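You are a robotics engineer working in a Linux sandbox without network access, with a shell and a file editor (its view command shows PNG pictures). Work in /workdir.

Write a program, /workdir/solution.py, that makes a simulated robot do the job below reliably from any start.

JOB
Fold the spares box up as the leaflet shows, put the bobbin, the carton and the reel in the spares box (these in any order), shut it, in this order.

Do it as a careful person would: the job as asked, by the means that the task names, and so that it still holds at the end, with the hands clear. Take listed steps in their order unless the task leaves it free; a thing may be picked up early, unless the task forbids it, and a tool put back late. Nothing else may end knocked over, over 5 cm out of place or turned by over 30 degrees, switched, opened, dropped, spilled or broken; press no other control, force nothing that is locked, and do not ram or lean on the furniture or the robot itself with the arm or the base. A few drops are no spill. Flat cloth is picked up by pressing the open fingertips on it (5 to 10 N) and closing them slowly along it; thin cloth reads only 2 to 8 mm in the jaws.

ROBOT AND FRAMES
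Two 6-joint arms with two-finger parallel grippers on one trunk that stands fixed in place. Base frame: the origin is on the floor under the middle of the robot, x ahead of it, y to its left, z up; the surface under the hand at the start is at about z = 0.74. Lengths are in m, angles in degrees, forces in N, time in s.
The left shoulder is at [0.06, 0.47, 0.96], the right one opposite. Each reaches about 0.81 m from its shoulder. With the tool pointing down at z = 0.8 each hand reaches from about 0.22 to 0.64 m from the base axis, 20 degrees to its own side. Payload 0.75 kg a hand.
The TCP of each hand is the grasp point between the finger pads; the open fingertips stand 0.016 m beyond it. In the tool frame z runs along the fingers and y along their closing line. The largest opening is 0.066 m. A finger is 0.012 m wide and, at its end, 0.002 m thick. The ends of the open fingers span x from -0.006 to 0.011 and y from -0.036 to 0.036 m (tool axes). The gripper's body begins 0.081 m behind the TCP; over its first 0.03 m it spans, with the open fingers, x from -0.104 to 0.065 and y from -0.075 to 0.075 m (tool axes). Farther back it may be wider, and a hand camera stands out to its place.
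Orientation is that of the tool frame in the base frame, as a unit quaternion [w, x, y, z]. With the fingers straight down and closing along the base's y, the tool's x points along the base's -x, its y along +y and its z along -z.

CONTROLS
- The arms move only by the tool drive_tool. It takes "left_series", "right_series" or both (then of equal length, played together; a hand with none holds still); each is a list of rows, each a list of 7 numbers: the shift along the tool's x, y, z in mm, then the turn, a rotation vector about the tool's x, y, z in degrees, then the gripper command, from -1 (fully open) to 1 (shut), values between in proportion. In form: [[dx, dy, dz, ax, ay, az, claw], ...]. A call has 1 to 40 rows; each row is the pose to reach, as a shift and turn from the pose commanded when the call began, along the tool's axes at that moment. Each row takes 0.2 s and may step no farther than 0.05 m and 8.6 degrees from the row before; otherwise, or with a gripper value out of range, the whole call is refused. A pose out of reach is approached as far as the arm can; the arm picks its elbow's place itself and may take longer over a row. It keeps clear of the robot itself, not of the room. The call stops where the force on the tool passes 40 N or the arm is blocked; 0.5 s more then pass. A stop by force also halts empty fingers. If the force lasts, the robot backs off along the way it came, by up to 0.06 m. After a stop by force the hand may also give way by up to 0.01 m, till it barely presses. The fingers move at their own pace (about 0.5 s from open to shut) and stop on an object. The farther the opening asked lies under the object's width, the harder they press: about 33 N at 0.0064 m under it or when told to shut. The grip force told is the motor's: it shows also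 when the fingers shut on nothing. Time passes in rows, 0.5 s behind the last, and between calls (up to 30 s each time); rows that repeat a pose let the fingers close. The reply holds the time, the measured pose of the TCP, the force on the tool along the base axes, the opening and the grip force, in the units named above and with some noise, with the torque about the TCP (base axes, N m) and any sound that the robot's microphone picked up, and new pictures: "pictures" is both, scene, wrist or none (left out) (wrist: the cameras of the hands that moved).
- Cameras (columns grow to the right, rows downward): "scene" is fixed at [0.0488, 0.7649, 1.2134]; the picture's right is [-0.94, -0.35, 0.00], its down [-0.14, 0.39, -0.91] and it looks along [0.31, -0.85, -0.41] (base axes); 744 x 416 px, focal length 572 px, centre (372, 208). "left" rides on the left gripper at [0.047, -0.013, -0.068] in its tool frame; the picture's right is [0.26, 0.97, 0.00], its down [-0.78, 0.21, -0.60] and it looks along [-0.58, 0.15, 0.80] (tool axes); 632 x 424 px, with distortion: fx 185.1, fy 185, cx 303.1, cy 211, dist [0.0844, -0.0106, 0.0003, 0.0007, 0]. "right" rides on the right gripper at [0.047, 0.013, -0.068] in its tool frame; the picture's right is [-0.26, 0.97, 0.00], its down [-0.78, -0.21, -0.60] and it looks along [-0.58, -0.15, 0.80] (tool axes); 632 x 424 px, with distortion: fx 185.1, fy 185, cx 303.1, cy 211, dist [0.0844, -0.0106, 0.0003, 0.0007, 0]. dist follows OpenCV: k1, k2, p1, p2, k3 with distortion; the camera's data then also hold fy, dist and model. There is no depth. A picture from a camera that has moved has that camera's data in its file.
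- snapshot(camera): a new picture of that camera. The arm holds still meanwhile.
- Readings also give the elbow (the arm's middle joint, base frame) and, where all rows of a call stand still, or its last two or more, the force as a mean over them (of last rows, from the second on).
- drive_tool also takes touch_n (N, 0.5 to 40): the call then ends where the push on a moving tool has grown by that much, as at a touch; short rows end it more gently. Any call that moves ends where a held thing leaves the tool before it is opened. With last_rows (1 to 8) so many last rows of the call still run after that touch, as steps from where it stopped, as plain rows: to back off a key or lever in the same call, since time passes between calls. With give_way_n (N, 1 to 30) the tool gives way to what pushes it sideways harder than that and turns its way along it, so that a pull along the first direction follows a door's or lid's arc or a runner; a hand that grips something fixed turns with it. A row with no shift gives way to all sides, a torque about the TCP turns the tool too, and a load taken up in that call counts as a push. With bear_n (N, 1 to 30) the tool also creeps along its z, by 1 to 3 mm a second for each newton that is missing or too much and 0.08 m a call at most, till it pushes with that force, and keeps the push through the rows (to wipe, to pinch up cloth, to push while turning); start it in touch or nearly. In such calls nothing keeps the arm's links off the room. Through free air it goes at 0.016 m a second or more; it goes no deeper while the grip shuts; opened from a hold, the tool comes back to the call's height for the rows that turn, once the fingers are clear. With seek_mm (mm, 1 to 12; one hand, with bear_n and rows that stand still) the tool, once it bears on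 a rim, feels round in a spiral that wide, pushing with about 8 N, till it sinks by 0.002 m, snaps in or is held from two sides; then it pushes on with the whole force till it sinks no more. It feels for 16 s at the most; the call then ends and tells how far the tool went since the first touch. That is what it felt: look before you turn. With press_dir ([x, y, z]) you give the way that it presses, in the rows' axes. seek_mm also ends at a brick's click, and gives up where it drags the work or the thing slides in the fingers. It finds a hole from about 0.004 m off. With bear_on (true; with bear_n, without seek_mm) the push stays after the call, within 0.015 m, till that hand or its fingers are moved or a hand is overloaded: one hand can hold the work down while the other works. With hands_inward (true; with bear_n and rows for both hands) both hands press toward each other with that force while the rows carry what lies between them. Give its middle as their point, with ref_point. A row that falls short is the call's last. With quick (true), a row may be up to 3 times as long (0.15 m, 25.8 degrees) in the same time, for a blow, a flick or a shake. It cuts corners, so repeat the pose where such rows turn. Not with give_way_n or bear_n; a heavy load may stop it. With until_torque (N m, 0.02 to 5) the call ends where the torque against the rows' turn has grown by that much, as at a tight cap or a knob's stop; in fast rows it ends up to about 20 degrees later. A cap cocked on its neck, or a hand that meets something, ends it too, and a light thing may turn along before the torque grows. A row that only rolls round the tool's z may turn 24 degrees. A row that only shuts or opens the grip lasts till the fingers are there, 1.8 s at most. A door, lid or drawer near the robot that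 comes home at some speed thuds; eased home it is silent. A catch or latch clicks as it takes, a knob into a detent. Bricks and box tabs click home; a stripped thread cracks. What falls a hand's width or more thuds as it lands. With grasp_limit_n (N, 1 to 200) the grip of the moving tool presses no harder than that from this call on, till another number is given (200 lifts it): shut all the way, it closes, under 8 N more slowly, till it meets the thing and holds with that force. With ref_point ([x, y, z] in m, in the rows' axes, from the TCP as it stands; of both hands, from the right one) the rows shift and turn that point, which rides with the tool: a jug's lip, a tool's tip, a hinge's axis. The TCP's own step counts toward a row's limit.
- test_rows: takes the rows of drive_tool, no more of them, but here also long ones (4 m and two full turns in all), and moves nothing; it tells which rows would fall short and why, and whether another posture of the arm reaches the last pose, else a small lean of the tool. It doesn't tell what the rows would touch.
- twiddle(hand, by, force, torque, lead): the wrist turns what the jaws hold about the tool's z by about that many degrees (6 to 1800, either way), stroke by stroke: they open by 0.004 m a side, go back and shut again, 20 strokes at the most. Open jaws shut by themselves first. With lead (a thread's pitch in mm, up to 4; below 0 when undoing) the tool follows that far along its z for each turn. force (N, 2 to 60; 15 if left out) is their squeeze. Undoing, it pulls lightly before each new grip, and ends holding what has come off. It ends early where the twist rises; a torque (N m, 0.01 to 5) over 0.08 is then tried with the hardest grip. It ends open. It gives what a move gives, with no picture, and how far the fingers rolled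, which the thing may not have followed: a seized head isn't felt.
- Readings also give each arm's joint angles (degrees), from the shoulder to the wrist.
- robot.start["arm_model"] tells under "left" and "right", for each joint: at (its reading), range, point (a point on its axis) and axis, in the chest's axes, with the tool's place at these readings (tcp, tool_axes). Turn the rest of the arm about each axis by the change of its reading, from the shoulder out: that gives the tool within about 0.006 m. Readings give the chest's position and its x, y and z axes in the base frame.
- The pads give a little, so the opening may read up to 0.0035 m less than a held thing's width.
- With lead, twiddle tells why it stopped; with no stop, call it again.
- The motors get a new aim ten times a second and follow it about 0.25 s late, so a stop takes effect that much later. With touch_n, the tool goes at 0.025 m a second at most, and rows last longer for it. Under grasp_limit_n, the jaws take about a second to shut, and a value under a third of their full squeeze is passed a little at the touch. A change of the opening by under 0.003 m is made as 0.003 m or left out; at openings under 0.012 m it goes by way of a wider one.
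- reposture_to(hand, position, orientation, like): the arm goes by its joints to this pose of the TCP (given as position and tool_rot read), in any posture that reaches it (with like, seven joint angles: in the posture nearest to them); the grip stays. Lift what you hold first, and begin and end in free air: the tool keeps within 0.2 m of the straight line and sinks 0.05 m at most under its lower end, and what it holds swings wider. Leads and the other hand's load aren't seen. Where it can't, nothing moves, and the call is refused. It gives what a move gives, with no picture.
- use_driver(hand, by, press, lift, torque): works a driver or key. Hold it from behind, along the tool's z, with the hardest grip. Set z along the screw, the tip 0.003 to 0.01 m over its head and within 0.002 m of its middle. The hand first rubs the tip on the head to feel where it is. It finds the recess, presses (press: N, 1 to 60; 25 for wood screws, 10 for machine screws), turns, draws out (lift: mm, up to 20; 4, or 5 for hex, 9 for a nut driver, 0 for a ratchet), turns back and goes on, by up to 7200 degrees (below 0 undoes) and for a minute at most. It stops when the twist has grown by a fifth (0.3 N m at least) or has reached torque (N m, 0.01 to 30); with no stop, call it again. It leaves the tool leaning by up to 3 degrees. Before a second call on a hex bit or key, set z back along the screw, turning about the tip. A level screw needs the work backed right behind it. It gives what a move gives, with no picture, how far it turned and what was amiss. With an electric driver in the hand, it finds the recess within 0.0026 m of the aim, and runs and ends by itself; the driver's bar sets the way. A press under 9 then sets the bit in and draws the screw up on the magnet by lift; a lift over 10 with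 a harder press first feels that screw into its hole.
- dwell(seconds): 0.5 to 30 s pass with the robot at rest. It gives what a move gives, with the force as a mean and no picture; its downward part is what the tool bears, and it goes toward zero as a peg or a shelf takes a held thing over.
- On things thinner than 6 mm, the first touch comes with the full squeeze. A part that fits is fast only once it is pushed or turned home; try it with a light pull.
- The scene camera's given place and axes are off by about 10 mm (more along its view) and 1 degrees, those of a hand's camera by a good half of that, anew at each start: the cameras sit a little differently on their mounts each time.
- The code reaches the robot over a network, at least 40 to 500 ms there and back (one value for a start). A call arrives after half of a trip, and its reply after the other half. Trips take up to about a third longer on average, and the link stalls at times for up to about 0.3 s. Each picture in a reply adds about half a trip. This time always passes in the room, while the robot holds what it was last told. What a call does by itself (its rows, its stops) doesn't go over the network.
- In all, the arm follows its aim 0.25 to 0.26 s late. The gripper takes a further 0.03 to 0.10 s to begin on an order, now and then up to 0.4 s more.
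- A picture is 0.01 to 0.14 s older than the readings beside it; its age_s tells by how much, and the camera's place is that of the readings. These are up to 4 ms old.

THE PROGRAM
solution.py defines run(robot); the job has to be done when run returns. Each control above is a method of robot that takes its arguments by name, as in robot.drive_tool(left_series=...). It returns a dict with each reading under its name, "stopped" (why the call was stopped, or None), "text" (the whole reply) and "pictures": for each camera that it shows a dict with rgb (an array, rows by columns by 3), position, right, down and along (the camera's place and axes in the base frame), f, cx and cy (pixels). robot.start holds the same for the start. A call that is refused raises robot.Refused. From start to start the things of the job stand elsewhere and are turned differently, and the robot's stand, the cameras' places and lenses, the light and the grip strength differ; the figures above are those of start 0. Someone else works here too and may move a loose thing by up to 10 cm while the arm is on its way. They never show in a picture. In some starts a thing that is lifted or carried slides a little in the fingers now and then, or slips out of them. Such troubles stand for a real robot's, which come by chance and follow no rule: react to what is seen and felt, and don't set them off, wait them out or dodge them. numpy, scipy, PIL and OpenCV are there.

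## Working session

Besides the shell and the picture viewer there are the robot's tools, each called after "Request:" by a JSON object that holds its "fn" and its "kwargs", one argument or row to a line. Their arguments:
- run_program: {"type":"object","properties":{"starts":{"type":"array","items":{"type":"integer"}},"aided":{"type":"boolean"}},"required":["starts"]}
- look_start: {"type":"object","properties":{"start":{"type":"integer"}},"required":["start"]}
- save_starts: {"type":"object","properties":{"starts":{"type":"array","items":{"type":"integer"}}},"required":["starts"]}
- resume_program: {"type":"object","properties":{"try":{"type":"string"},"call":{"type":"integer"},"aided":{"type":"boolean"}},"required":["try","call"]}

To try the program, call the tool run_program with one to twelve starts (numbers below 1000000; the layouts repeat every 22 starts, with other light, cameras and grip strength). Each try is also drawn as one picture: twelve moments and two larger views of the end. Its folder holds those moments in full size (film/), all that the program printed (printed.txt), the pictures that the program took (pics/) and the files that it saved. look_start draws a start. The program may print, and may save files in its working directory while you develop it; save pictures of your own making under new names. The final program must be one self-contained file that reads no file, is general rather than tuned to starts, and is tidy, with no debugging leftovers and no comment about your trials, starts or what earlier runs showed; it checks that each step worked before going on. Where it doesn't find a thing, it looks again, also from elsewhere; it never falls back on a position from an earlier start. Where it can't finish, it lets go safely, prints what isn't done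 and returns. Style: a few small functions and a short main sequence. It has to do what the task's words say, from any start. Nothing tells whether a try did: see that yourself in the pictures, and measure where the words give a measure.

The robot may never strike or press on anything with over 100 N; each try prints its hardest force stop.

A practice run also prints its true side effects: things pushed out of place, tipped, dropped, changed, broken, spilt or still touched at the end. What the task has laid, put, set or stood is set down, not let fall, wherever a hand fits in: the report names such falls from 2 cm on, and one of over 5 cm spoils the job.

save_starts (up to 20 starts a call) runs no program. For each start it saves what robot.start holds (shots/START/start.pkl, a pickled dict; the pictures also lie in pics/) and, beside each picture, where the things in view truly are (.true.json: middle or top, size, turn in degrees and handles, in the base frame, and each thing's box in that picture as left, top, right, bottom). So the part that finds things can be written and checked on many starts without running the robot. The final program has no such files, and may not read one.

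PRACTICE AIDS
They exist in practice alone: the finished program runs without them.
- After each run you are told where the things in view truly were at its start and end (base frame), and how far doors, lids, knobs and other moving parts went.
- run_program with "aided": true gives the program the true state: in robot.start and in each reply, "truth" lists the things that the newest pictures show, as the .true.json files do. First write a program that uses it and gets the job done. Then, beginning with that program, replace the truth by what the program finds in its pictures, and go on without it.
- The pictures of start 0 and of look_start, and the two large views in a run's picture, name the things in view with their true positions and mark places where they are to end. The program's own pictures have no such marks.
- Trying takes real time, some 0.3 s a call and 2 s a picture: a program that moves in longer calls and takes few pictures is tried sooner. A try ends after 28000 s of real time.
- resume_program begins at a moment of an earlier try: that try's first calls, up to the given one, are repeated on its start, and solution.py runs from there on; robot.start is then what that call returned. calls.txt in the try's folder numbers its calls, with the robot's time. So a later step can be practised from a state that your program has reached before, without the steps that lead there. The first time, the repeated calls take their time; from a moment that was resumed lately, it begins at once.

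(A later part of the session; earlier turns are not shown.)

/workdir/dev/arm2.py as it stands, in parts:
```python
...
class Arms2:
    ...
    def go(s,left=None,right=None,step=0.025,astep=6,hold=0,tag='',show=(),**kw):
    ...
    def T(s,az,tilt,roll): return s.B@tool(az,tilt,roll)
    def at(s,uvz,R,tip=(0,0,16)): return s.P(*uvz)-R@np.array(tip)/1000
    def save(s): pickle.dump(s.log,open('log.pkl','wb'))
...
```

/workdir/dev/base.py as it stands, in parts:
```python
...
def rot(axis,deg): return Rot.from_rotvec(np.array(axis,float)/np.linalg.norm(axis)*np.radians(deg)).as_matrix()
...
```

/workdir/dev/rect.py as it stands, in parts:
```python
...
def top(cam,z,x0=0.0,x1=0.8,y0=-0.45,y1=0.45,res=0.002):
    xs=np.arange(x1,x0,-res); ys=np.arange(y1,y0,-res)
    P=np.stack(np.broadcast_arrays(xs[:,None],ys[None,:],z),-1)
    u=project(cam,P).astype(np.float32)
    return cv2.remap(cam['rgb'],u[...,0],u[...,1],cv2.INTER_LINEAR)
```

```bash
cd /workdir; head -16 runs/012_start20/printed.txt | cut -c1-200
```

```text
1  t=3.8 | l p=[ 2.7 58.6 16.2] e=[ 2.7 -0.5 -0.9] a=0.2 F=[-2.6, 1.9, 18.5] w=0 | box [-1. -1.  1.] -101 0 {} 
2 down t=6.7 | r p=[  -1.2 -106.    30.7] e=[-1.2  1.5  0.4] a=0.1 F=[-2.9, -4.7, 2.6] w=66 | box [-1. -1.  1.] -101 0 {} 
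3 in t=8.2 | r p=[  -0.7 -100.2   30.4] e=[-0.7  0.7  0. ] a=0.3 F=[-6.9, -13.4, 4.6] w=66 | box [ 0. -0.  1.] -101 0 {} 
4 arc t=9.5 | r p=[  0.3 -82.5  67.6] e=[0.3 5.  5.4] a=0.8 F=[-0.3, -0.2, -3.0] w=66 | box [ 0. -0.  1.] -101 0 {} 
5 down t=10.9 | r p=[  -1.3 -108.2   32.2] e=[-1.3 -0.8  1.9] a=0.3 F=[-2.1, -3.5, 3.1] w=66 | box [ 0. -0.  1.] -101 0 {} 
6 in t=12.6 | r p=[ -2.4 -90.1  39.2] e=[-2.4 10.8  8.8] a=1.3 F=[-3.4, -3.2, 2.9] w=66 | box [ 0. -0.  1.] -101 0 {} 
7 arc t=13.8 | r p=[ -0.2 -82.4  69.2] e=[-0.2  5.2  7. ] a=1.1 F=[-0.4, -0.8, -3.9] w=66 | box [ 0. -0.  1.] -101 0 {} 
8 down t=15.7 | r p=[   1.2 -112.9   34.3] e=[ 1.2  3.1 -0.3] a=0.3 F=[-6.0, -8.3, 10.5] w=66 | box [ 0. -0.  1.] -101 0 {} 
9 in t=17.4 | r p=[   2.2 -109.6   34.3] e=[ 2.2 -0.1 -0.4] a=0.5 F=[-5.5, -19.2, 5.3] w=66 | box [-0.  0.  1.] -101 0 {} 
10 arc t=18.6 | r p=[ -1.4 -90.1  74.7] e=[-1.4  6.   8.2] a=0.9 F=[0.6, -0.4, -3.5] w=66 | box [-0.  0.  1.] -101 0 {'RS': 14} 
11 back t=19.7 | r p=[  -0.4 -123.3   71.4] e=[-0.4 -0.4  1.7] a=0.3 F=[3.9, 3.2, -4.2] w=66 | box [-0.  0.  1.] -101 0 {'RS': 14} 
12 wait t=21.6 | r p=[  -0.5 -123.9   71.9] e=[-0.5 -0.9  2.2] a=0.3 F=[1.7, 3.2, -3.6] w=66 | box [1. 1. 1.] -101 0 {'RS': 14} 
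13 down t=22.8 | r p=[   2.1 -117.7   34.7] e=[2.1 0.3 0. ] a=0.3 F=[-1.9, -2.6, 3.4] w=66 | box [1. 1. 1.] -101 0 {'RS': 14} 
14 fold40 t=24.9 | r p=[  0.8 -94.5  55.9] e=[ 0.8 -1.7 -3.4] a=0.7 F=[-1.4, -2.7, -6.6] w=66 | box [1. 1. 2.] -101 0 {'RS': 39} 
15 back t=26.3 | r p=[   0.8 -122.9   65. ] e=[0.8 0.  0.4] a=0.4 F=[3.6, 4.2, -3.8] w=66 | box [1. 1. 1.] -101 0 {'RS': 18} 
16 wait t=29.2 | r p=[   0.2 -123.9   65.3] e=[ 0.2 -0.9  0.7] a=0.4 F=[2.4, 3.3, -3.7] w=66 | box [1. 1. 1.] -101 0 {'RS': 18} 
```

View /workdir/runs/012_start20/film.png

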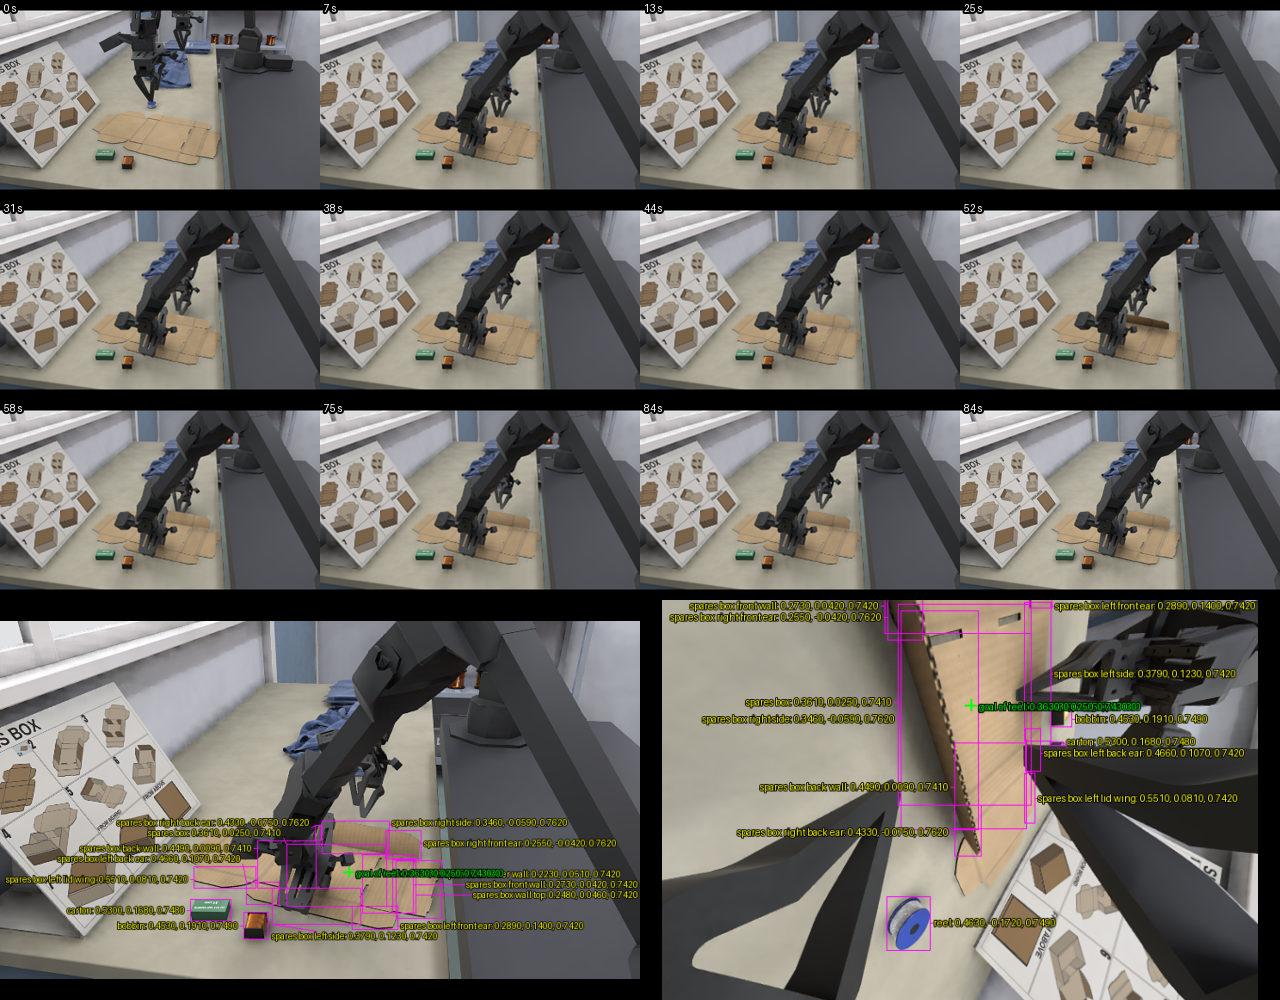

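```bash
cd /workdir; cat > dev/e5.py <<'EOF'
DQ={'right':np.array([1.06,.29,.19,-2.72,-1.47,0]),'left':np.array([-.27,-.18,.41,.55,-.1,0])}
def cs(a): return np.cos(np.radians(a)),np.sin(np.radians(a))
def run(robot):
    A=Arms2(robot,DQ); A.o=np.array([.361,.0255,.74]); A.B=rot(Z,-11+.44)
    tip=(0,-33,16)
    RC=A.T(90,35,-90)
    def P(a): return A.at((0,-76.3-36*cs(a)[0]-1.5*cs(a)[1],1.5+36*cs(a)[1]-1.5*cs(a)[0]),RC,tip)
    A.go(right=[(P(45),RC,-1)])
    for goal,wait in ((130,0),(130,30),(145,0),(160,0),(175,0),(175,30)):
        path=[(P(a),RC,None,(0,2*cs(a)[1],2*cs(a)[0])) for a in range(goal-75,goal+1,15)]
        A.go(right=path,tag='fold%d'%goal,hold=2)
        if wait: robot.dwell(seconds=wait); A.go(right=[(None,)],tag='held')
        A.go(right=[(P(a),RC,None,(0,0,0)) for a in range(goal-15,40,-15)],tag='back',hold=4)
    A.go(right=[(None,)],tag='wait',pictures='wrist')
    A.save()
EOF
./mk dev/base.py dev/kin.py dev/arm2.py dev/e5.py
```

```text
(no output)
```

Request:
{"fn": "resume_program", "kwargs": {
  "try": "runs/012_start20",
  "call": 32,
  "aided": true
}}

```text
start 20: the program ran to its end; ended at 162 s after 18 calls; force stops 0; side effects: spares is still touched; picture: runs/013_start20/film.png
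truly, at the start (base frame, m): spares box middle [0.359, 0.026, 0.741], turned -101.0 degrees; bobbin middle [0.453, 0.191, 0.749], turned -82.0 degrees; spares box inside top [0.361, 0.025, 0.743], turned -101.0 degrees; carton middle [0.53, 0.168, 0.748], turned 8.0 degrees; reel middle [0.463, -0.172, 0.749], turned -161.0 degrees; spares box left side middle [0.378, 0.123, 0.741], turned to -0.0 degrees (shut 90.0, open 0.0); spares box left front ear middle [0.288, 0.14, 0.741], turned to -0.0 degrees (shut 90.0, open 0.0); spares box left back ear middle [0.465, 0.106, 0.741], turned to 0.0 degrees (shut 90.0, open 0.0); spares box right side middle [0.341, -0.072, 0.741], turned to -0.0 degrees (shut 90.0, open 0.0); spares box front wall middle [0.272, 0.042, 0.741], turned to -0.0 degrees (shut 90.0, open 0.0); spares box right back ear middle [0.428, -0.088, 0.741], turned to 0.0 degrees (shut 90.0, open 0.0); spares box back wall middle [0.447, 0.009, 0.741], turned to -0.0 degrees (shut 90.0, open 0.0); spares box right front ear middle [0.251, -0.055, 0.741], turned to -0.0 degrees (shut 90.0, open 0.0); spares box wall top middle [0.246, 0.047, 0.741], turned to -0.0 degrees (shut 90.0, open 0.0); spares box left lid wing middle [0.549, 0.08, 0.741], turned to 0.0 degrees (shut 90.0, open 0.0); spares box inner wall middle [0.221, 0.052, 0.741], turned to 0.0 degrees (shut 90.0, open 0.0)
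truly, at the end (base frame, m): spares box middle [0.362, 0.025, 0.741], turned -100.0 degrees; bobbin middle [0.453, 0.191, 0.749], turned -82.0 degrees; spares box inside top [0.363, 0.025, 0.743], turned -100.0 degrees; carton middle [0.53, 0.168, 0.748], turned 8.0 degrees; reel middle [0.463, -0.172, 0.749], turned -161.0 degrees; spares box left side middle [0.38, 0.123, 0.742], turned to 0.5 degrees (shut 90.0, open 0.0); spares box right side middle [0.345, -0.063, 0.76], turned to 54.0 degrees (shut 90.0, open 0.0); spares box left back ear middle [0.467, 0.106, 0.742], turned to 0.1 degrees (shut 90.0, open 0.0); spares box right back ear middle [0.432, -0.079, 0.76], turned to 0.0 degrees (shut 90.0, open 0.0); spares box left front ear middle [0.289, 0.139, 0.742], turned to -0.0 degrees (shut 90.0, open 0.0); spares box back wall middle [0.449, 0.009, 0.741], turned to 0.1 degrees (shut 90.0, open 0.0); spares box right front ear middle [0.255, -0.046, 0.76], turned to -0.0 degrees (shut 90.0, open 0.0); spares box front wall middle [0.274, 0.041, 0.742], turned to 0.0 degrees (shut 90.0, open 0.0); spares box wall top middle [0.248, 0.046, 0.742], turned to -0.0 degrees (shut 90.0, open 0.0); spares box inner wall middle [0.223, 0.051, 0.742], turned to -0.0 degrees (shut 90.0, open 0.0); spares box left lid wing middle [0.551, 0.08, 0.742], turned to 0.0 degrees (shut 90.0, open 0.0)
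truly, parts that move: spares box left side turns from 90 (shut) to 0 (open) degrees: -0 at the start, -0 to 0.6 on the way, 0.5 at the end; spares box left front ear turns from 90 (shut) to 0 (open) degrees: -0 at the start, -0 to -0 on the way, -0 at the end; spares box left back ear turns from 90 (shut) to 0 (open) degrees: 0 at the start, 0 to 0.1 on the way, 0.1 at the end; spares box right side turns from 90 (shut) to 0 (open) degrees: -0 at the start, -0 to 131.1 on the way, 54 at the end; spares box front wall turns from 90 (shut) to 0 (open) degrees: -0 at the start, -0 to -0 on the way, 0 at the end; spares box right back ear turns from 90 (shut) to 0 (open) degrees: 0 at the start, 0 to 0.1 on the way, 0 at the end; spares box back wall turns from 90 (shut) to 0 (open) degrees: -0 at the start, -0 to 0.1 on the way, 0.1 at the end; spares box right front ear turns from 90 (shut) to 0 (open) degrees: -0 at the start, -0 to -0 on the way, -0 at the end
1  t=67.7 | r p=[  0.9 -83.1  65. ] e=[0.9 1.9 7.1] a=1.3 F=[-3.9, -4.6, 2.7] w=66 | box [-0.  0.  1.] -101 0 {'RS': 67} 
2 fold130 t=69.9 | r p=[  0.1 -35.2  69.5] e=[0.1 1.3 7.5] a=0.9 F=[-3.3, -4.5, 2.4] w=66 | box [-0.  0.  1.] -101 0 {'RS': 67} 
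3 back t=72.4 | r p=[  1.6 -80.8  70. ] e=[ 1.6 -0.5  7.9] a=1.1 F=[4.8, 5.9, -2.7] w=66 | box [-0.  0.  1.] -101 0 {'RS': 55} 
4 fold130 t=74.6 | r p=[  1.2 -36.4  71.3] e=[1.2 0.  9.2] a=1.3 F=[-3.3, -4.9, 1.8] w=66 | box [ 0. -0.  1.] -101 0 {'RS': 54} 
5 held t=106.1 | r p=[  0.5 -34.7  69.9] e=[0.5 1.8 7.8] a=1.2 F=[-0.3, -0.9, 0.1] w=66 | box [ 0. -0.  1.] -100 0 {'RS': 54} 
6 back t=108.6 | r p=[  2.  -81.2  70.1] e=[ 2.  -0.9  8. ] a=1.1 F=[4.4, 4.7, -3.8] w=66 | box [ 0. -0.  1.] -100 0 {'RS': 54} 
7 fold145 t=110.8 | r p=[ -1.2 -29.9  60.7] e=[-1.2 -0.1  5.3] a=0.8 F=[-3.8, -5.8, 2.3] w=66 | box [ 0. -0.  1.] -100 0 {'RS': 54} 
8 back t=113.5 | r p=[  1.6 -80.7  69.6] e=[ 1.6 -0.4  7.5] a=0.9 F=[4.1, 4.1, -2.9] w=66 | box [ 0. -0.  1.] -100 0 {'RS': 54} 
9 fold160 t=115.8 | r p=[ -0.8 -24.5  54.1] e=[-0.8  0.6  6.8] a=0.8 F=[-3.6, -4.3, 2.0] w=66 | box [ 0. -0.  1.] -100 0 {'RS': 54} 
10 back t=118.6 | r p=[  2.5 -80.1  68.9] e=[2.5 0.2 6.8] a=0.8 F=[4.4, 3.8, -3.1] w=66 | box [ 0. -0.  1.] -100 0 {'RS': 54} 
11 fold175 t=121.1 | r p=[  0.5 -21.2  44.4] e=[0.5 1.5 6.2] a=0.8 F=[-3.8, -4.0, 3.3] w=66 | box [ 0. -0.  1.] -100 0 {'RS': 54} 
12 back t=124.2 | r p=[  2.5 -81.6  69.4] e=[ 2.5 -1.3  7.3] a=1.2 F=[5.4, 4.3, -2.9] w=66 | box [ 0. -0.  1.] -100 0 {'RS': 54} 
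13 fold175 t=126.6 | r p=[  1.2 -23.   45.3] e=[ 1.2 -0.2  7.2] a=0.9 F=[-3.1, -4.9, 2.6] w=66 | box [ 0. -0.  1.] -100 0 {'RS': 54} 
14 held t=158.1 | r p=[  1.4 -21.1  44.1] e=[1.4 1.6 5.9] a=1.2 F=[-0.5, -0.3, 1.3] w=66 | box [ 1. -0.  1.] -100 0 {'RS': 54} 
15 back t=161.2 | r p=[  1.8 -80.7  70.2] e=[ 1.8 -0.4  8. ] a=0.9 F=[4.4, 3.8, -3.0] w=66 | box [ 1. -0.  1.] -100 0 {'RS': 54} 
16 wait t=162.1 | r p=[  1.8 -80.9  70.2] e=[ 1.8 -0.6  8. ] a=0.9 F=[3.8, 4.6, -2.1] w=66 | box [ 1. -0.  1.] -100 0 {'RS': 54}
```

```bash
cd /workdir; cat > dev/e5.py <<'EOF'
DQ={'right':np.array([1.06,.29,.19,-2.72,-1.47,0]),'left':np.array([-.27,-.18,.41,.55,-.1,0])}
def cs(a): return np.cos(np.radians(a)),np.sin(np.radians(a))
def run(robot):
    A=Arms2(robot,DQ); A.o=np.array([.361,.0255,.74]); A.B=rot(Z,-11+.44)
    L=pickle.load(open('/workdir/runs/012_start20/log.pkl','rb'))[31]
    A.cmd=L[2]; A.aim=L[3]
    tip=(0,-33,16)
    RC=A.T(90,35,-90)
    def P(a): return A.at((0,-76.3-33*cs(a)[0]-1.5*cs(a)[1],1.5+33*cs(a)[1]-1.5*cs(a)[0]),RC,tip)
    A.go(right=[(P(45),RC,-1)])
    for goal,wait in ((130,0),(130,30),(145,0),(160,0),(175,0),(175,30)):
        path=[(P(a),RC,None,(0,2*cs(a)[1],2*cs(a)[0])) for a in range(goal-75,goal+1,15)]
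        A.go(right=path,tag='fold%d'%goal,hold=2)
        if wait: robot.dwell(seconds=wait); A.go(right=[(None,)],tag='held')
        A.go(right=[(P(a),RC,None,(0,0,0)) for a in range(goal-15,40,-15)],tag='back',hold=4)
    A.go(right=[(None,)],tag='wait',pictures='wrist')
    A.save()
EOF
./mk dev/base.py dev/kin.py dev/arm2.py dev/e5.py
```

```text
(no output)
```

Request:
{"fn": "resume_program", "kwargs": {
  "try": "runs/012_start20",
  "call": 32,
  "aided": true
}}

```text
start 20: the program ran to its end; ended at 162 s after 18 calls; force stops 1, the hardest at 40 N; side effects: spares is still touched; picture: runs/014_start20/film.png
truly, at the start (base frame, m): spares box middle [0.359, 0.026, 0.741], turned -101.0 degrees; bobbin middle [0.453, 0.191, 0.749], turned -82.0 degrees; spares box inside top [0.361, 0.025, 0.743], turned -101.0 degrees; carton middle [0.53, 0.168, 0.748], turned 8.0 degrees; reel middle [0.463, -0.172, 0.749], turned -161.0 degrees; spares box left side middle [0.378, 0.123, 0.741], turned to -0.0 degrees (shut 90.0, open 0.0); spares box left front ear middle [0.288, 0.14, 0.741], turned to -0.0 degrees (shut 90.0, open 0.0); spares box left back ear middle [0.465, 0.106, 0.741], turned to 0.0 degrees (shut 90.0, open 0.0); spares box right side middle [0.341, -0.072, 0.741], turned to -0.0 degrees (shut 90.0, open 0.0); spares box front wall middle [0.272, 0.042, 0.741], turned to -0.0 degrees (shut 90.0, open 0.0); spares box right back ear middle [0.428, -0.088, 0.741], turned to 0.0 degrees (shut 90.0, open 0.0); spares box back wall middle [0.447, 0.009, 0.741], turned to -0.0 degrees (shut 90.0, open 0.0); spares box right front ear middle [0.251, -0.055, 0.741], turned to -0.0 degrees (shut 90.0, open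 0.0); spares box wall top middle [0.246, 0.047, 0.741], turned to -0.0 degrees (shut 90.0, open 0.0); spares box left lid wing middle [0.549, 0.08, 0.741], turned to 0.0 degrees (shut 90.0, open 0.0); spares box inner wall middle [0.221, 0.052, 0.741], turned to 0.0 degrees (shut 90.0, open 0.0)
truly, at the end (base frame, m): spares box middle [0.366, 0.034, 0.741], turned -101.0 degrees; bobbin middle [0.453, 0.191, 0.749], turned -82.0 degrees; spares box inside top [0.368, 0.033, 0.743], turned -101.0 degrees; carton middle [0.53, 0.168, 0.748], turned 8.0 degrees; reel middle [0.463, -0.172, 0.749], turned -161.0 degrees; spares box right side middle [0.352, -0.04, 0.764], turned to 93.3 degrees (shut 90.0, open 0.0); spares box left side middle [0.385, 0.131, 0.742], turned to 0.6 degrees (shut 90.0, open 0.0); spares box right front ear middle [0.264, -0.04, 0.765], turned to -35.7 degrees (shut 90.0, open 0.0); spares box right back ear middle [0.432, -0.071, 0.765], turned to -35.7 degrees (shut 90.0, open 0.0); spares box left back ear middle [0.472, 0.114, 0.742], turned to 0.1 degrees (shut 90.0, open 0.0); spares box back wall middle [0.454, 0.017, 0.742], turned to 0.1 degrees (shut 90.0, open 0.0); spares box left front ear middle [0.295, 0.148, 0.742], turned to 0.1 degrees (shut 90.0, open 0.0); spares box front wall middle [0.279, 0.051, 0.742], turned to 0.4 degrees (shut 90.0, open 0.0); spares box wall top middle [0.253, 0.055, 0.742], turned to -0.1 degrees (shut 90.0, open 0.0); spares box inner wall middle [0.228, 0.06, 0.742], turned to -0.0 degrees (shut 90.0, open 0.0); spares box left lid wing middle [0.556, 0.087, 0.742], turned to 0.0 degrees (shut 90.0, open 0.0)
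truly, parts that move: spares box left side turns from 90 (shut) to 0 (open) degrees: -0 at the start, -0 to 0.7 on the way, 0.6 at the end; spares box left front ear turns from 90 (shut) to 0 (open) degrees: -0 at the start, -0 to 0.1 on the way, 0.1 at the end; spares box left back ear turns from 90 (shut) to 0 (open) degrees: 0 at the start, 0 to 0.1 on the way, 0.1 at the end; spares box right side turns from 90 (shut) to 0 (open) degrees: -0 at the start, -0 to 156.2 on the way, 93.3 at the end; spares box front wall turns from 90 (shut) to 0 (open) degrees: -0 at the start, -0 to 0.4 on the way, 0.4 at the end; spares box right back ear turns from 90 (shut) to 0 (open) degrees: 0 at the start, -64.3 to 0.1 on the way, -35.7 at the end; spares box back wall turns from 90 (shut) to 0 (open) degrees: -0 at the start, -0 to 0.3 on the way, 0.1 at the end; spares box right front ear turns from 90 (shut) to 0 (open) degrees: -0 at the start, -64.3 to -0 on the way, -35.7 at the end
1  t=67.5 | r p=[ -1.  -81.1  54.9] e=[-1.   1.7 -0.9] a=0.6 F=[-3.7, -4.2, 2.9] w=66 | box [-0.  0.  1.] -101 0 {'RS': 67} 
2 fold130 t=69.8 | r p=[  0.6 -38.4  59.5] e=[ 0.6  0.  -0.2] a=0.2 F=[-4.5, -7.3, 3.8] w=66 | box [-0.  0.  1.] -101 0 {'RS': 129} 
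3 back t=72.3 | r p=[  1.  -80.1  58.9] e=[ 1.  -1.5 -0.8] a=0.5 F=[4.5, 5.5, -3.0] w=66 | box [-0.  0.  1.] -101 0 {'RS': 70} 
4 fold130 t=74.6 | r p=[  0.4 -39.6  60.4] e=[ 0.4 -1.3  0.7] a=0.3 F=[-4.0, -7.4, 3.1] w=66 | box [-0.  0.  1.] -101 0 {'RS': 126} 
5 held t=106.1 | r p=[  0.3 -37.9  59.2] e=[ 0.3  0.4 -0.5] a=0.1 F=[0.1, -2.5, 1.8] w=66 | box [-0.  0.  1.] -101 0 {'RS': 130} 
6 back t=108.5 | r p=[  1.2 -80.1  59.5] e=[ 1.2 -1.5 -0.2] a=0.3 F=[4.3, 4.7, -4.0] w=66 | box [-0.  0.  1.] -101 0 {'RS': 76} 
7 fold145 t=110.8 | r p=[ -0.  -32.9  54.8] e=[-0.  -0.7  1.1] a=0.2 F=[-6.9, -12.6, 9.0] w=66 | box [-0.  0.  1.] -101 0 {'RS': 141, 'RBE': -13, 'RFE': -13} 
8 back t=113.4 | r p=[ -0.2 -79.8  58.9] e=[-0.2 -1.2 -0.8] a=0.3 F=[4.0, 4.0, -3.1] w=66 | box [-0.  0.  1.] -101 0 {'RS': 79} 
9 fold160 t=115.7 | r p=[  1.6 -27.7  52.5] e=[1.6 0.2 6.3] a=0.2 F=[-7.4, -15.2, 15.3] w=66 | box [2. 2. 1.] -101 0 {'RS': 148, 'RBE': -28, 'RFE': -28} 
10 back t=118.6 | r p=[  1.  -78.2  58.5] e=[ 1.   0.4 -1.2] a=0.5 F=[4.4, 4.1, -3.7] w=66 | box [2. 2. 1.] -101 0 {'RS': 83, 'RBE': -13, 'RFE': -13} 
11 fold175 t=120.9 | r p=[  0.9 -26.   50.7] e=[0. 0. 0.] a=0.0 F=[-2.2, -3.2, 5.7] w=66 | box [2. 3. 1.] -101 0 {'RS': 151, 'RFE': -46, 'RBE': -46} stopped in row 9 (right hand): the force on the tool passed its limit at 40 N (the readings are from after the stop); the commanded pose is now the measured one
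12 back t=124.0 | r p=[  2.4 -81.4  60.6] e=[ 2.4 -2.8  0.9] a=0.6 F=[3.9, 4.0, -2.8] w=66 | box [2. 3. 1.] -101 0 {'RS': 86, 'RBE': -20, 'RFE': -20} 
13 fold175 t=126.5 | r p=[  2.4 -22.5  50.6] e=[ 2.4  3.2 12.7] a=1.6 F=[-4.4, -7.8, 13.2] w=66 | box [4. 8. 1.] -101 0 {'RS': 151, 'RFE': -44, 'RBE': -44} 
14 held t=158.0 | r p=[  2.3 -20.7  47.9] e=[ 2.3  5.  10. ] a=1.5 F=[-0.3, -1.2, 8.8] w=65 | box [3. 9. 1.] -101 0 {'RS': 156, 'RFE': -64, 'RBE': -64} 
15 back t=161.0 | r p=[  0.2 -79.3  61.1] e=[ 0.2 -0.7  1.4] a=0.6 F=[4.3, 4.3, -3.1] w=66 | box [3. 9. 1.] -101 0 {'RS': 93, 'RFE': -36, 'RBE': -36} 
16 wait t=161.9 | r p=[  0.2 -79.5  61.1] e=[ 0.2 -0.9  1.4] a=0.6 F=[4.7, 4.1, -4.0] w=66 | box [3. 9. 1.] -101 0 {'RS': 93, 'RFE': -36, 'RBE': -36}
```

```bash
cd /workdir; python3 -c "
from PIL import Image
ims=[]
for s,box in ((0,(200,0,400,160)),(20,(230,0,450,250))):
    im=Image.open(f'shots/{s}/pics/000_scene.png').crop(box); im=im.resize((im.width*3,im.height*3),Image.LANCZOS); ims.append(im.point(lambda v:255*(v/255)**.6))
W=sum(i.width for i in ims);H=max(i.height for i in ims);o=Image.new('RGB',(W,H));x=0
for i in ims:o.paste(i,(x,0));x+=i.width
o.save('v/s.png')"; python3 - <<'EOF'
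import pickle
r=pickle.load(open('/workdir/shots/20/start.pkl','rb'))
print(r['text'][:1500]); print(r['arm_model']['right'])
EOF
```

```text
time_s: 0.0
left_position: [0.3786, 0.1763, 0.9755]
left_tool_rot: [-0.005, 0.0, 1.0, 0.005]
left_force: [0.1, 0.2, -1.1]
left_moment: [0.01, -0.01, 0.05]
left_gripper_width: 0.0659
left_grasp_force: 0.0
left_joint angles: [42.6, 16.3, 0.0, 84.4, 0.1, 80.1, 42.5]
left_elbow: [0.164, 0.3739, 1.2311]
right_position: [0.3347, -0.1154, 1.0235]
right_tool_rot: [-0.003, -0.002, 1.0, -0.004]
right_force: [-1.0, 0.4, 0.0]
right_moment: [-0.01, 0.02, 0.0]
right_gripper_width: 0.0659
right_grasp_force: 0.1
right_joint angles: [52.2, 18.4, 0.0, 72.2, 0.1, 90.2, 52.0]
right_elbow: [0.1529, -0.3511, 1.2258]
chest position: [-0.0001, -0.0002, 0.9598]
chest axes: [[1.0, 0.0, 0.0], [0.0, 1.0, 0.0], [0.0, 0.0, 1.0]]
{'at': [52.2, 18.36, 0.0, 72.16, 0.09, 90.16, 52.0], 'range': [[-175.0, 175.0], [-104.0, 70.0], [0.0, 0.0], [2.0, 178.0], [-175.0, 175.0], [-105.0, 126.0], [-175.0, 175.0]], 'point': [[0.06, -0.47, -0.0481], [0.06, -0.47, 0.0], [0.06, -0.47, 0.0], [0.1525, -0.3507, 0.266], [0.2751, -0.1926, 0.2642], [0.3364, -0.1136, 0.2633], [0.3355, -0.1145, 0.1585]], 'axis': [[0.0, 0.0, 1.0], [-0.7902, 0.6128, 0.0], [0.0, 0.0, 0.0], [-0.7902, 0.6128, 0.0], [0.6128, 0.7902, -0.009], [-0.7902, 0.6128, 0.0015], [-0.0085, -0.0084, -0.9999]], 'slides': [False, False, False, False, False, False, False], 'tcp': [0.3348, -0.1153, 0.0635], 'tool_axes': [[-1.0, -0.0028, 0.0077], [-0.0029, 1.0, -0.0084], [-0.0077, -0.0084, -0.9999]]}
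```

View /workdir/v/s.png

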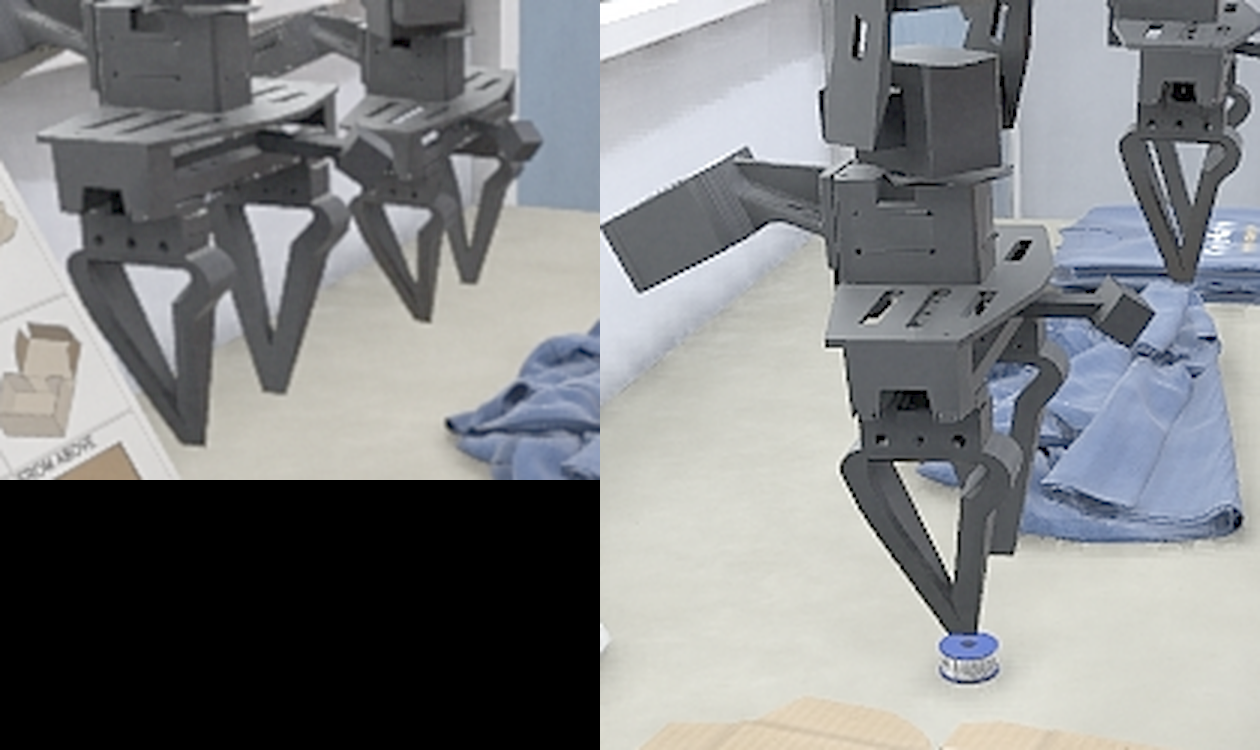

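```bash
cd /workdir; cat dev/rect.py; python3 - <<'EOF'
import json,glob,numpy as np
for s in range(22):
    T={}
    for f in glob.glob(f'shots/{s}/pics/*.true.json'):
        for t in json.load(open(f))['things']: T[t['name']]=t
    b=T['spares box']; a=np.radians(b['yaw']+90); R=np.array([[np.cos(a),-np.sin(a)],[np.sin(a),np.cos(a)]]); o=np.array(b['centre'][:2])
    print(s,(o*1000).round(),round(b['yaw']+90),[(k,(np.array(T[k]['centre'][:2])*1000).astype(int).tolist(),(R.T@(T[k]['centre'][:2]-o)*1000).round().astype(int).tolist()) for k in('bobbin','carton','reel') if k in T])
EOF
```

```text
import numpy as np, cv2, pickle, json
def project(cam,P):
    d=P-cam['position']; z=d@cam['along']; x=d@cam['right']/z; y=d@cam['down']/z
    if 'dist' in cam:
        k1,k2,p1,p2,k3=cam['dist']; r2=x*x+y*y; s=1+k1*r2+k2*r2*r2
        x,y=x*s+2*p1*x*y+p2*(r2+2*x*x),y*s+p1*(r2+2*y*y)+2*p2*x*y
        z=np.where(r2>6,-1,z)
    u=np.stack([cam['cx']+cam['f']*x,cam['cy']+cam.get('fy',cam['f'])*y],-1); u[z<=0]=-99
    return u
def top(cam,z,x0=0.0,x1=0.8,y0=-0.45,y1=0.45,res=0.002):
    xs=np.arange(x1,x0,-res); ys=np.arange(y1,y0,-res)
    P=np.stack(np.broadcast_arrays(xs[:,None],ys[None,:],z),-1)
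    u=project(cam,P).astype(np.float32)
    return cv2.remap(cam['rgb'],u[...,0],u[...,1],cv2.INTER_LINEAR)
0 [295.  66.] -30 [('bobbin', [475, 286], [46, 281]), ('carton', [437, 208], [52, 194]), ('reel', [265, -218], [116, -261])]
1 [328. -18.] -19 [('bobbin', [329, 170], [-60, 178]), ('carton', [521, 118], [138, 191]), ('reel', [379, -206], [109, -161])]
2 [360.  13.] 1 [('bobbin', [309, 202], [-48, 190]), ('carton', [403, 210], [46, 196]), ('reel', [351, -172], [-12, -185])]
3 [345.  43.] -18 [('bobbin', [458, 176], [66, 161]), ('carton', [584, 186], [183, 210]), ('reel', [403, -158], [117, -173])]
4 [265. -68.] -4 [('bobbin', [509, 70], [234, 155]), ('carton', [423, 130], [144, 209]), ('reel', [365, -248], [112, -173])]
5 [301.  76.] -20 [('bobbin', [317, 292], [-59, 208]), ('carton', [511, 257], [135, 242]), ('reel', [408, -142], [175, -168])]
6 [280.  -4.] 11 [('bobbin', [313, 243], [80, 236]), ('carton', [493, 234], [254, 193]), ('reel', [505, -159], [191, -195])]
7 [332.  46.] -31 [('bobbin', [398, 233], [-40, 194]), ('carton', [569, 236], [105, 285]), ('reel', [337, -208], [135, -215])]
8 [314. -32.] 12 [('bobbin', [306, 180], [36, 209]), ('carton', [441, 169], [166, 170]), ('reel', [357, -287], [-11, -258])]
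9 [320. -61.] -15 [('bobbin', [414, 96], [50, 176]), ('carton', [553, 52], [196, 169]), ('reel', [284, -242], [12, -184])]
10 [263.  95.] 24 [('bobbin', [534, 268], [318, 48]), ('carton', [317, 305], [135, 170]), ('reel', [368, -123], [7, -242])]
11 [362. -86.] -16 [('bobbin', [611, 120], [183, 267]), ('carton', [432, 134], [7, 231]), ('reel', [436, -312], [133, -197])]
12 [367. 123.] 6 [('bobbin', [352, 305], [4, 183]), ('carton', [421, 305], [73, 175]), ('reel', [425, -117], [33, -245])]
13 [355. -84.] -6 [('bobbin', [438, 123], [61, 215]), ('carton', [515, 136], [136, 236]), ('reel', [342, -312], [11, -228])]
14 [351. -92.] 17 [('bobbin', [591, 86], [282, 100]), ('carton', [426, 119], [133, 180]), ('reel', [279, -300], [-130, -178])]
15 [371. -88.] 25 [('bobbin', [420, 95], [122, 145]), ('carton', [591, 139], [295, 113]), ('reel', [294, -310], [-164, -169])]
16 [339. -63.] 4 [('bobbin', [278, 89], [-50, 156]), ('carton', [462, 125], [136, 179]), ('reel', [524, -244], [172, -193])]
17 [317. -60.] -5 [('bobbin', [404, 136], [70, 203]), ('carton', [544, 81], [214, 160]), ('reel', [480, -227], [177, -152])]
18 [280.   2.] 7 [('bobbin', [409, 196], [152, 177]), ('carton', [331, 231], [79, 221]), ('reel', [361, -143], [63, -154])]
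19 [382.  25.] 21 [('bobbin', [583, 206], [253, 97]), ('carton', [414, 219], [99, 170]), ('reel', [372, -188], [-86, -195])]
20 [359.  26.] -11 [('bobbin', [453, 191], [61, 180]), ('carton', [530, 168], [141, 172]), ('reel', [463, -172], [140, -175])]
21 [381.  55.] -12 [('bobbin', [604, 227], [182, 215]), ('carton', [480, 208], [65, 170]), ('reel', [336, -149], [-2, -209])]
```

```bash
cd /workdir; cat > dev/tops.py <<'EOF'
import sys; sys.path.insert(0,'dev')
from rect import *
ims=[]
for s in range(22):
    r=pickle.load(open(f'shots/{s}/start.pkl','rb'))
    a=top(r['pictures']['left'],0.74,0.05,0.9,-0.05,0.5,0.004); b=top(r['pictures']['right'],0.74,0.05,0.9,-0.5,0.05,0.004)
    im=np.hstack([a[:,:125],b[:,13:]]).copy()
    for x in (0.18,0.6,0.7): y=int((0.9-x)/0.004); im[y,::4]=(255,0,0)
    cv2.putText(im,str(s),(5,15),0,0.5,(255,255,0),1); ims.append(im)
ims+=[ims[0]*0]*2
cv2.imwrite('v/s.png',np.vstack([np.hstack(ims[i:i+6]) for i in range(0,24,6)])[...,::-1])
EOF
python3 dev/tops.py
```

```text
(no output)
```

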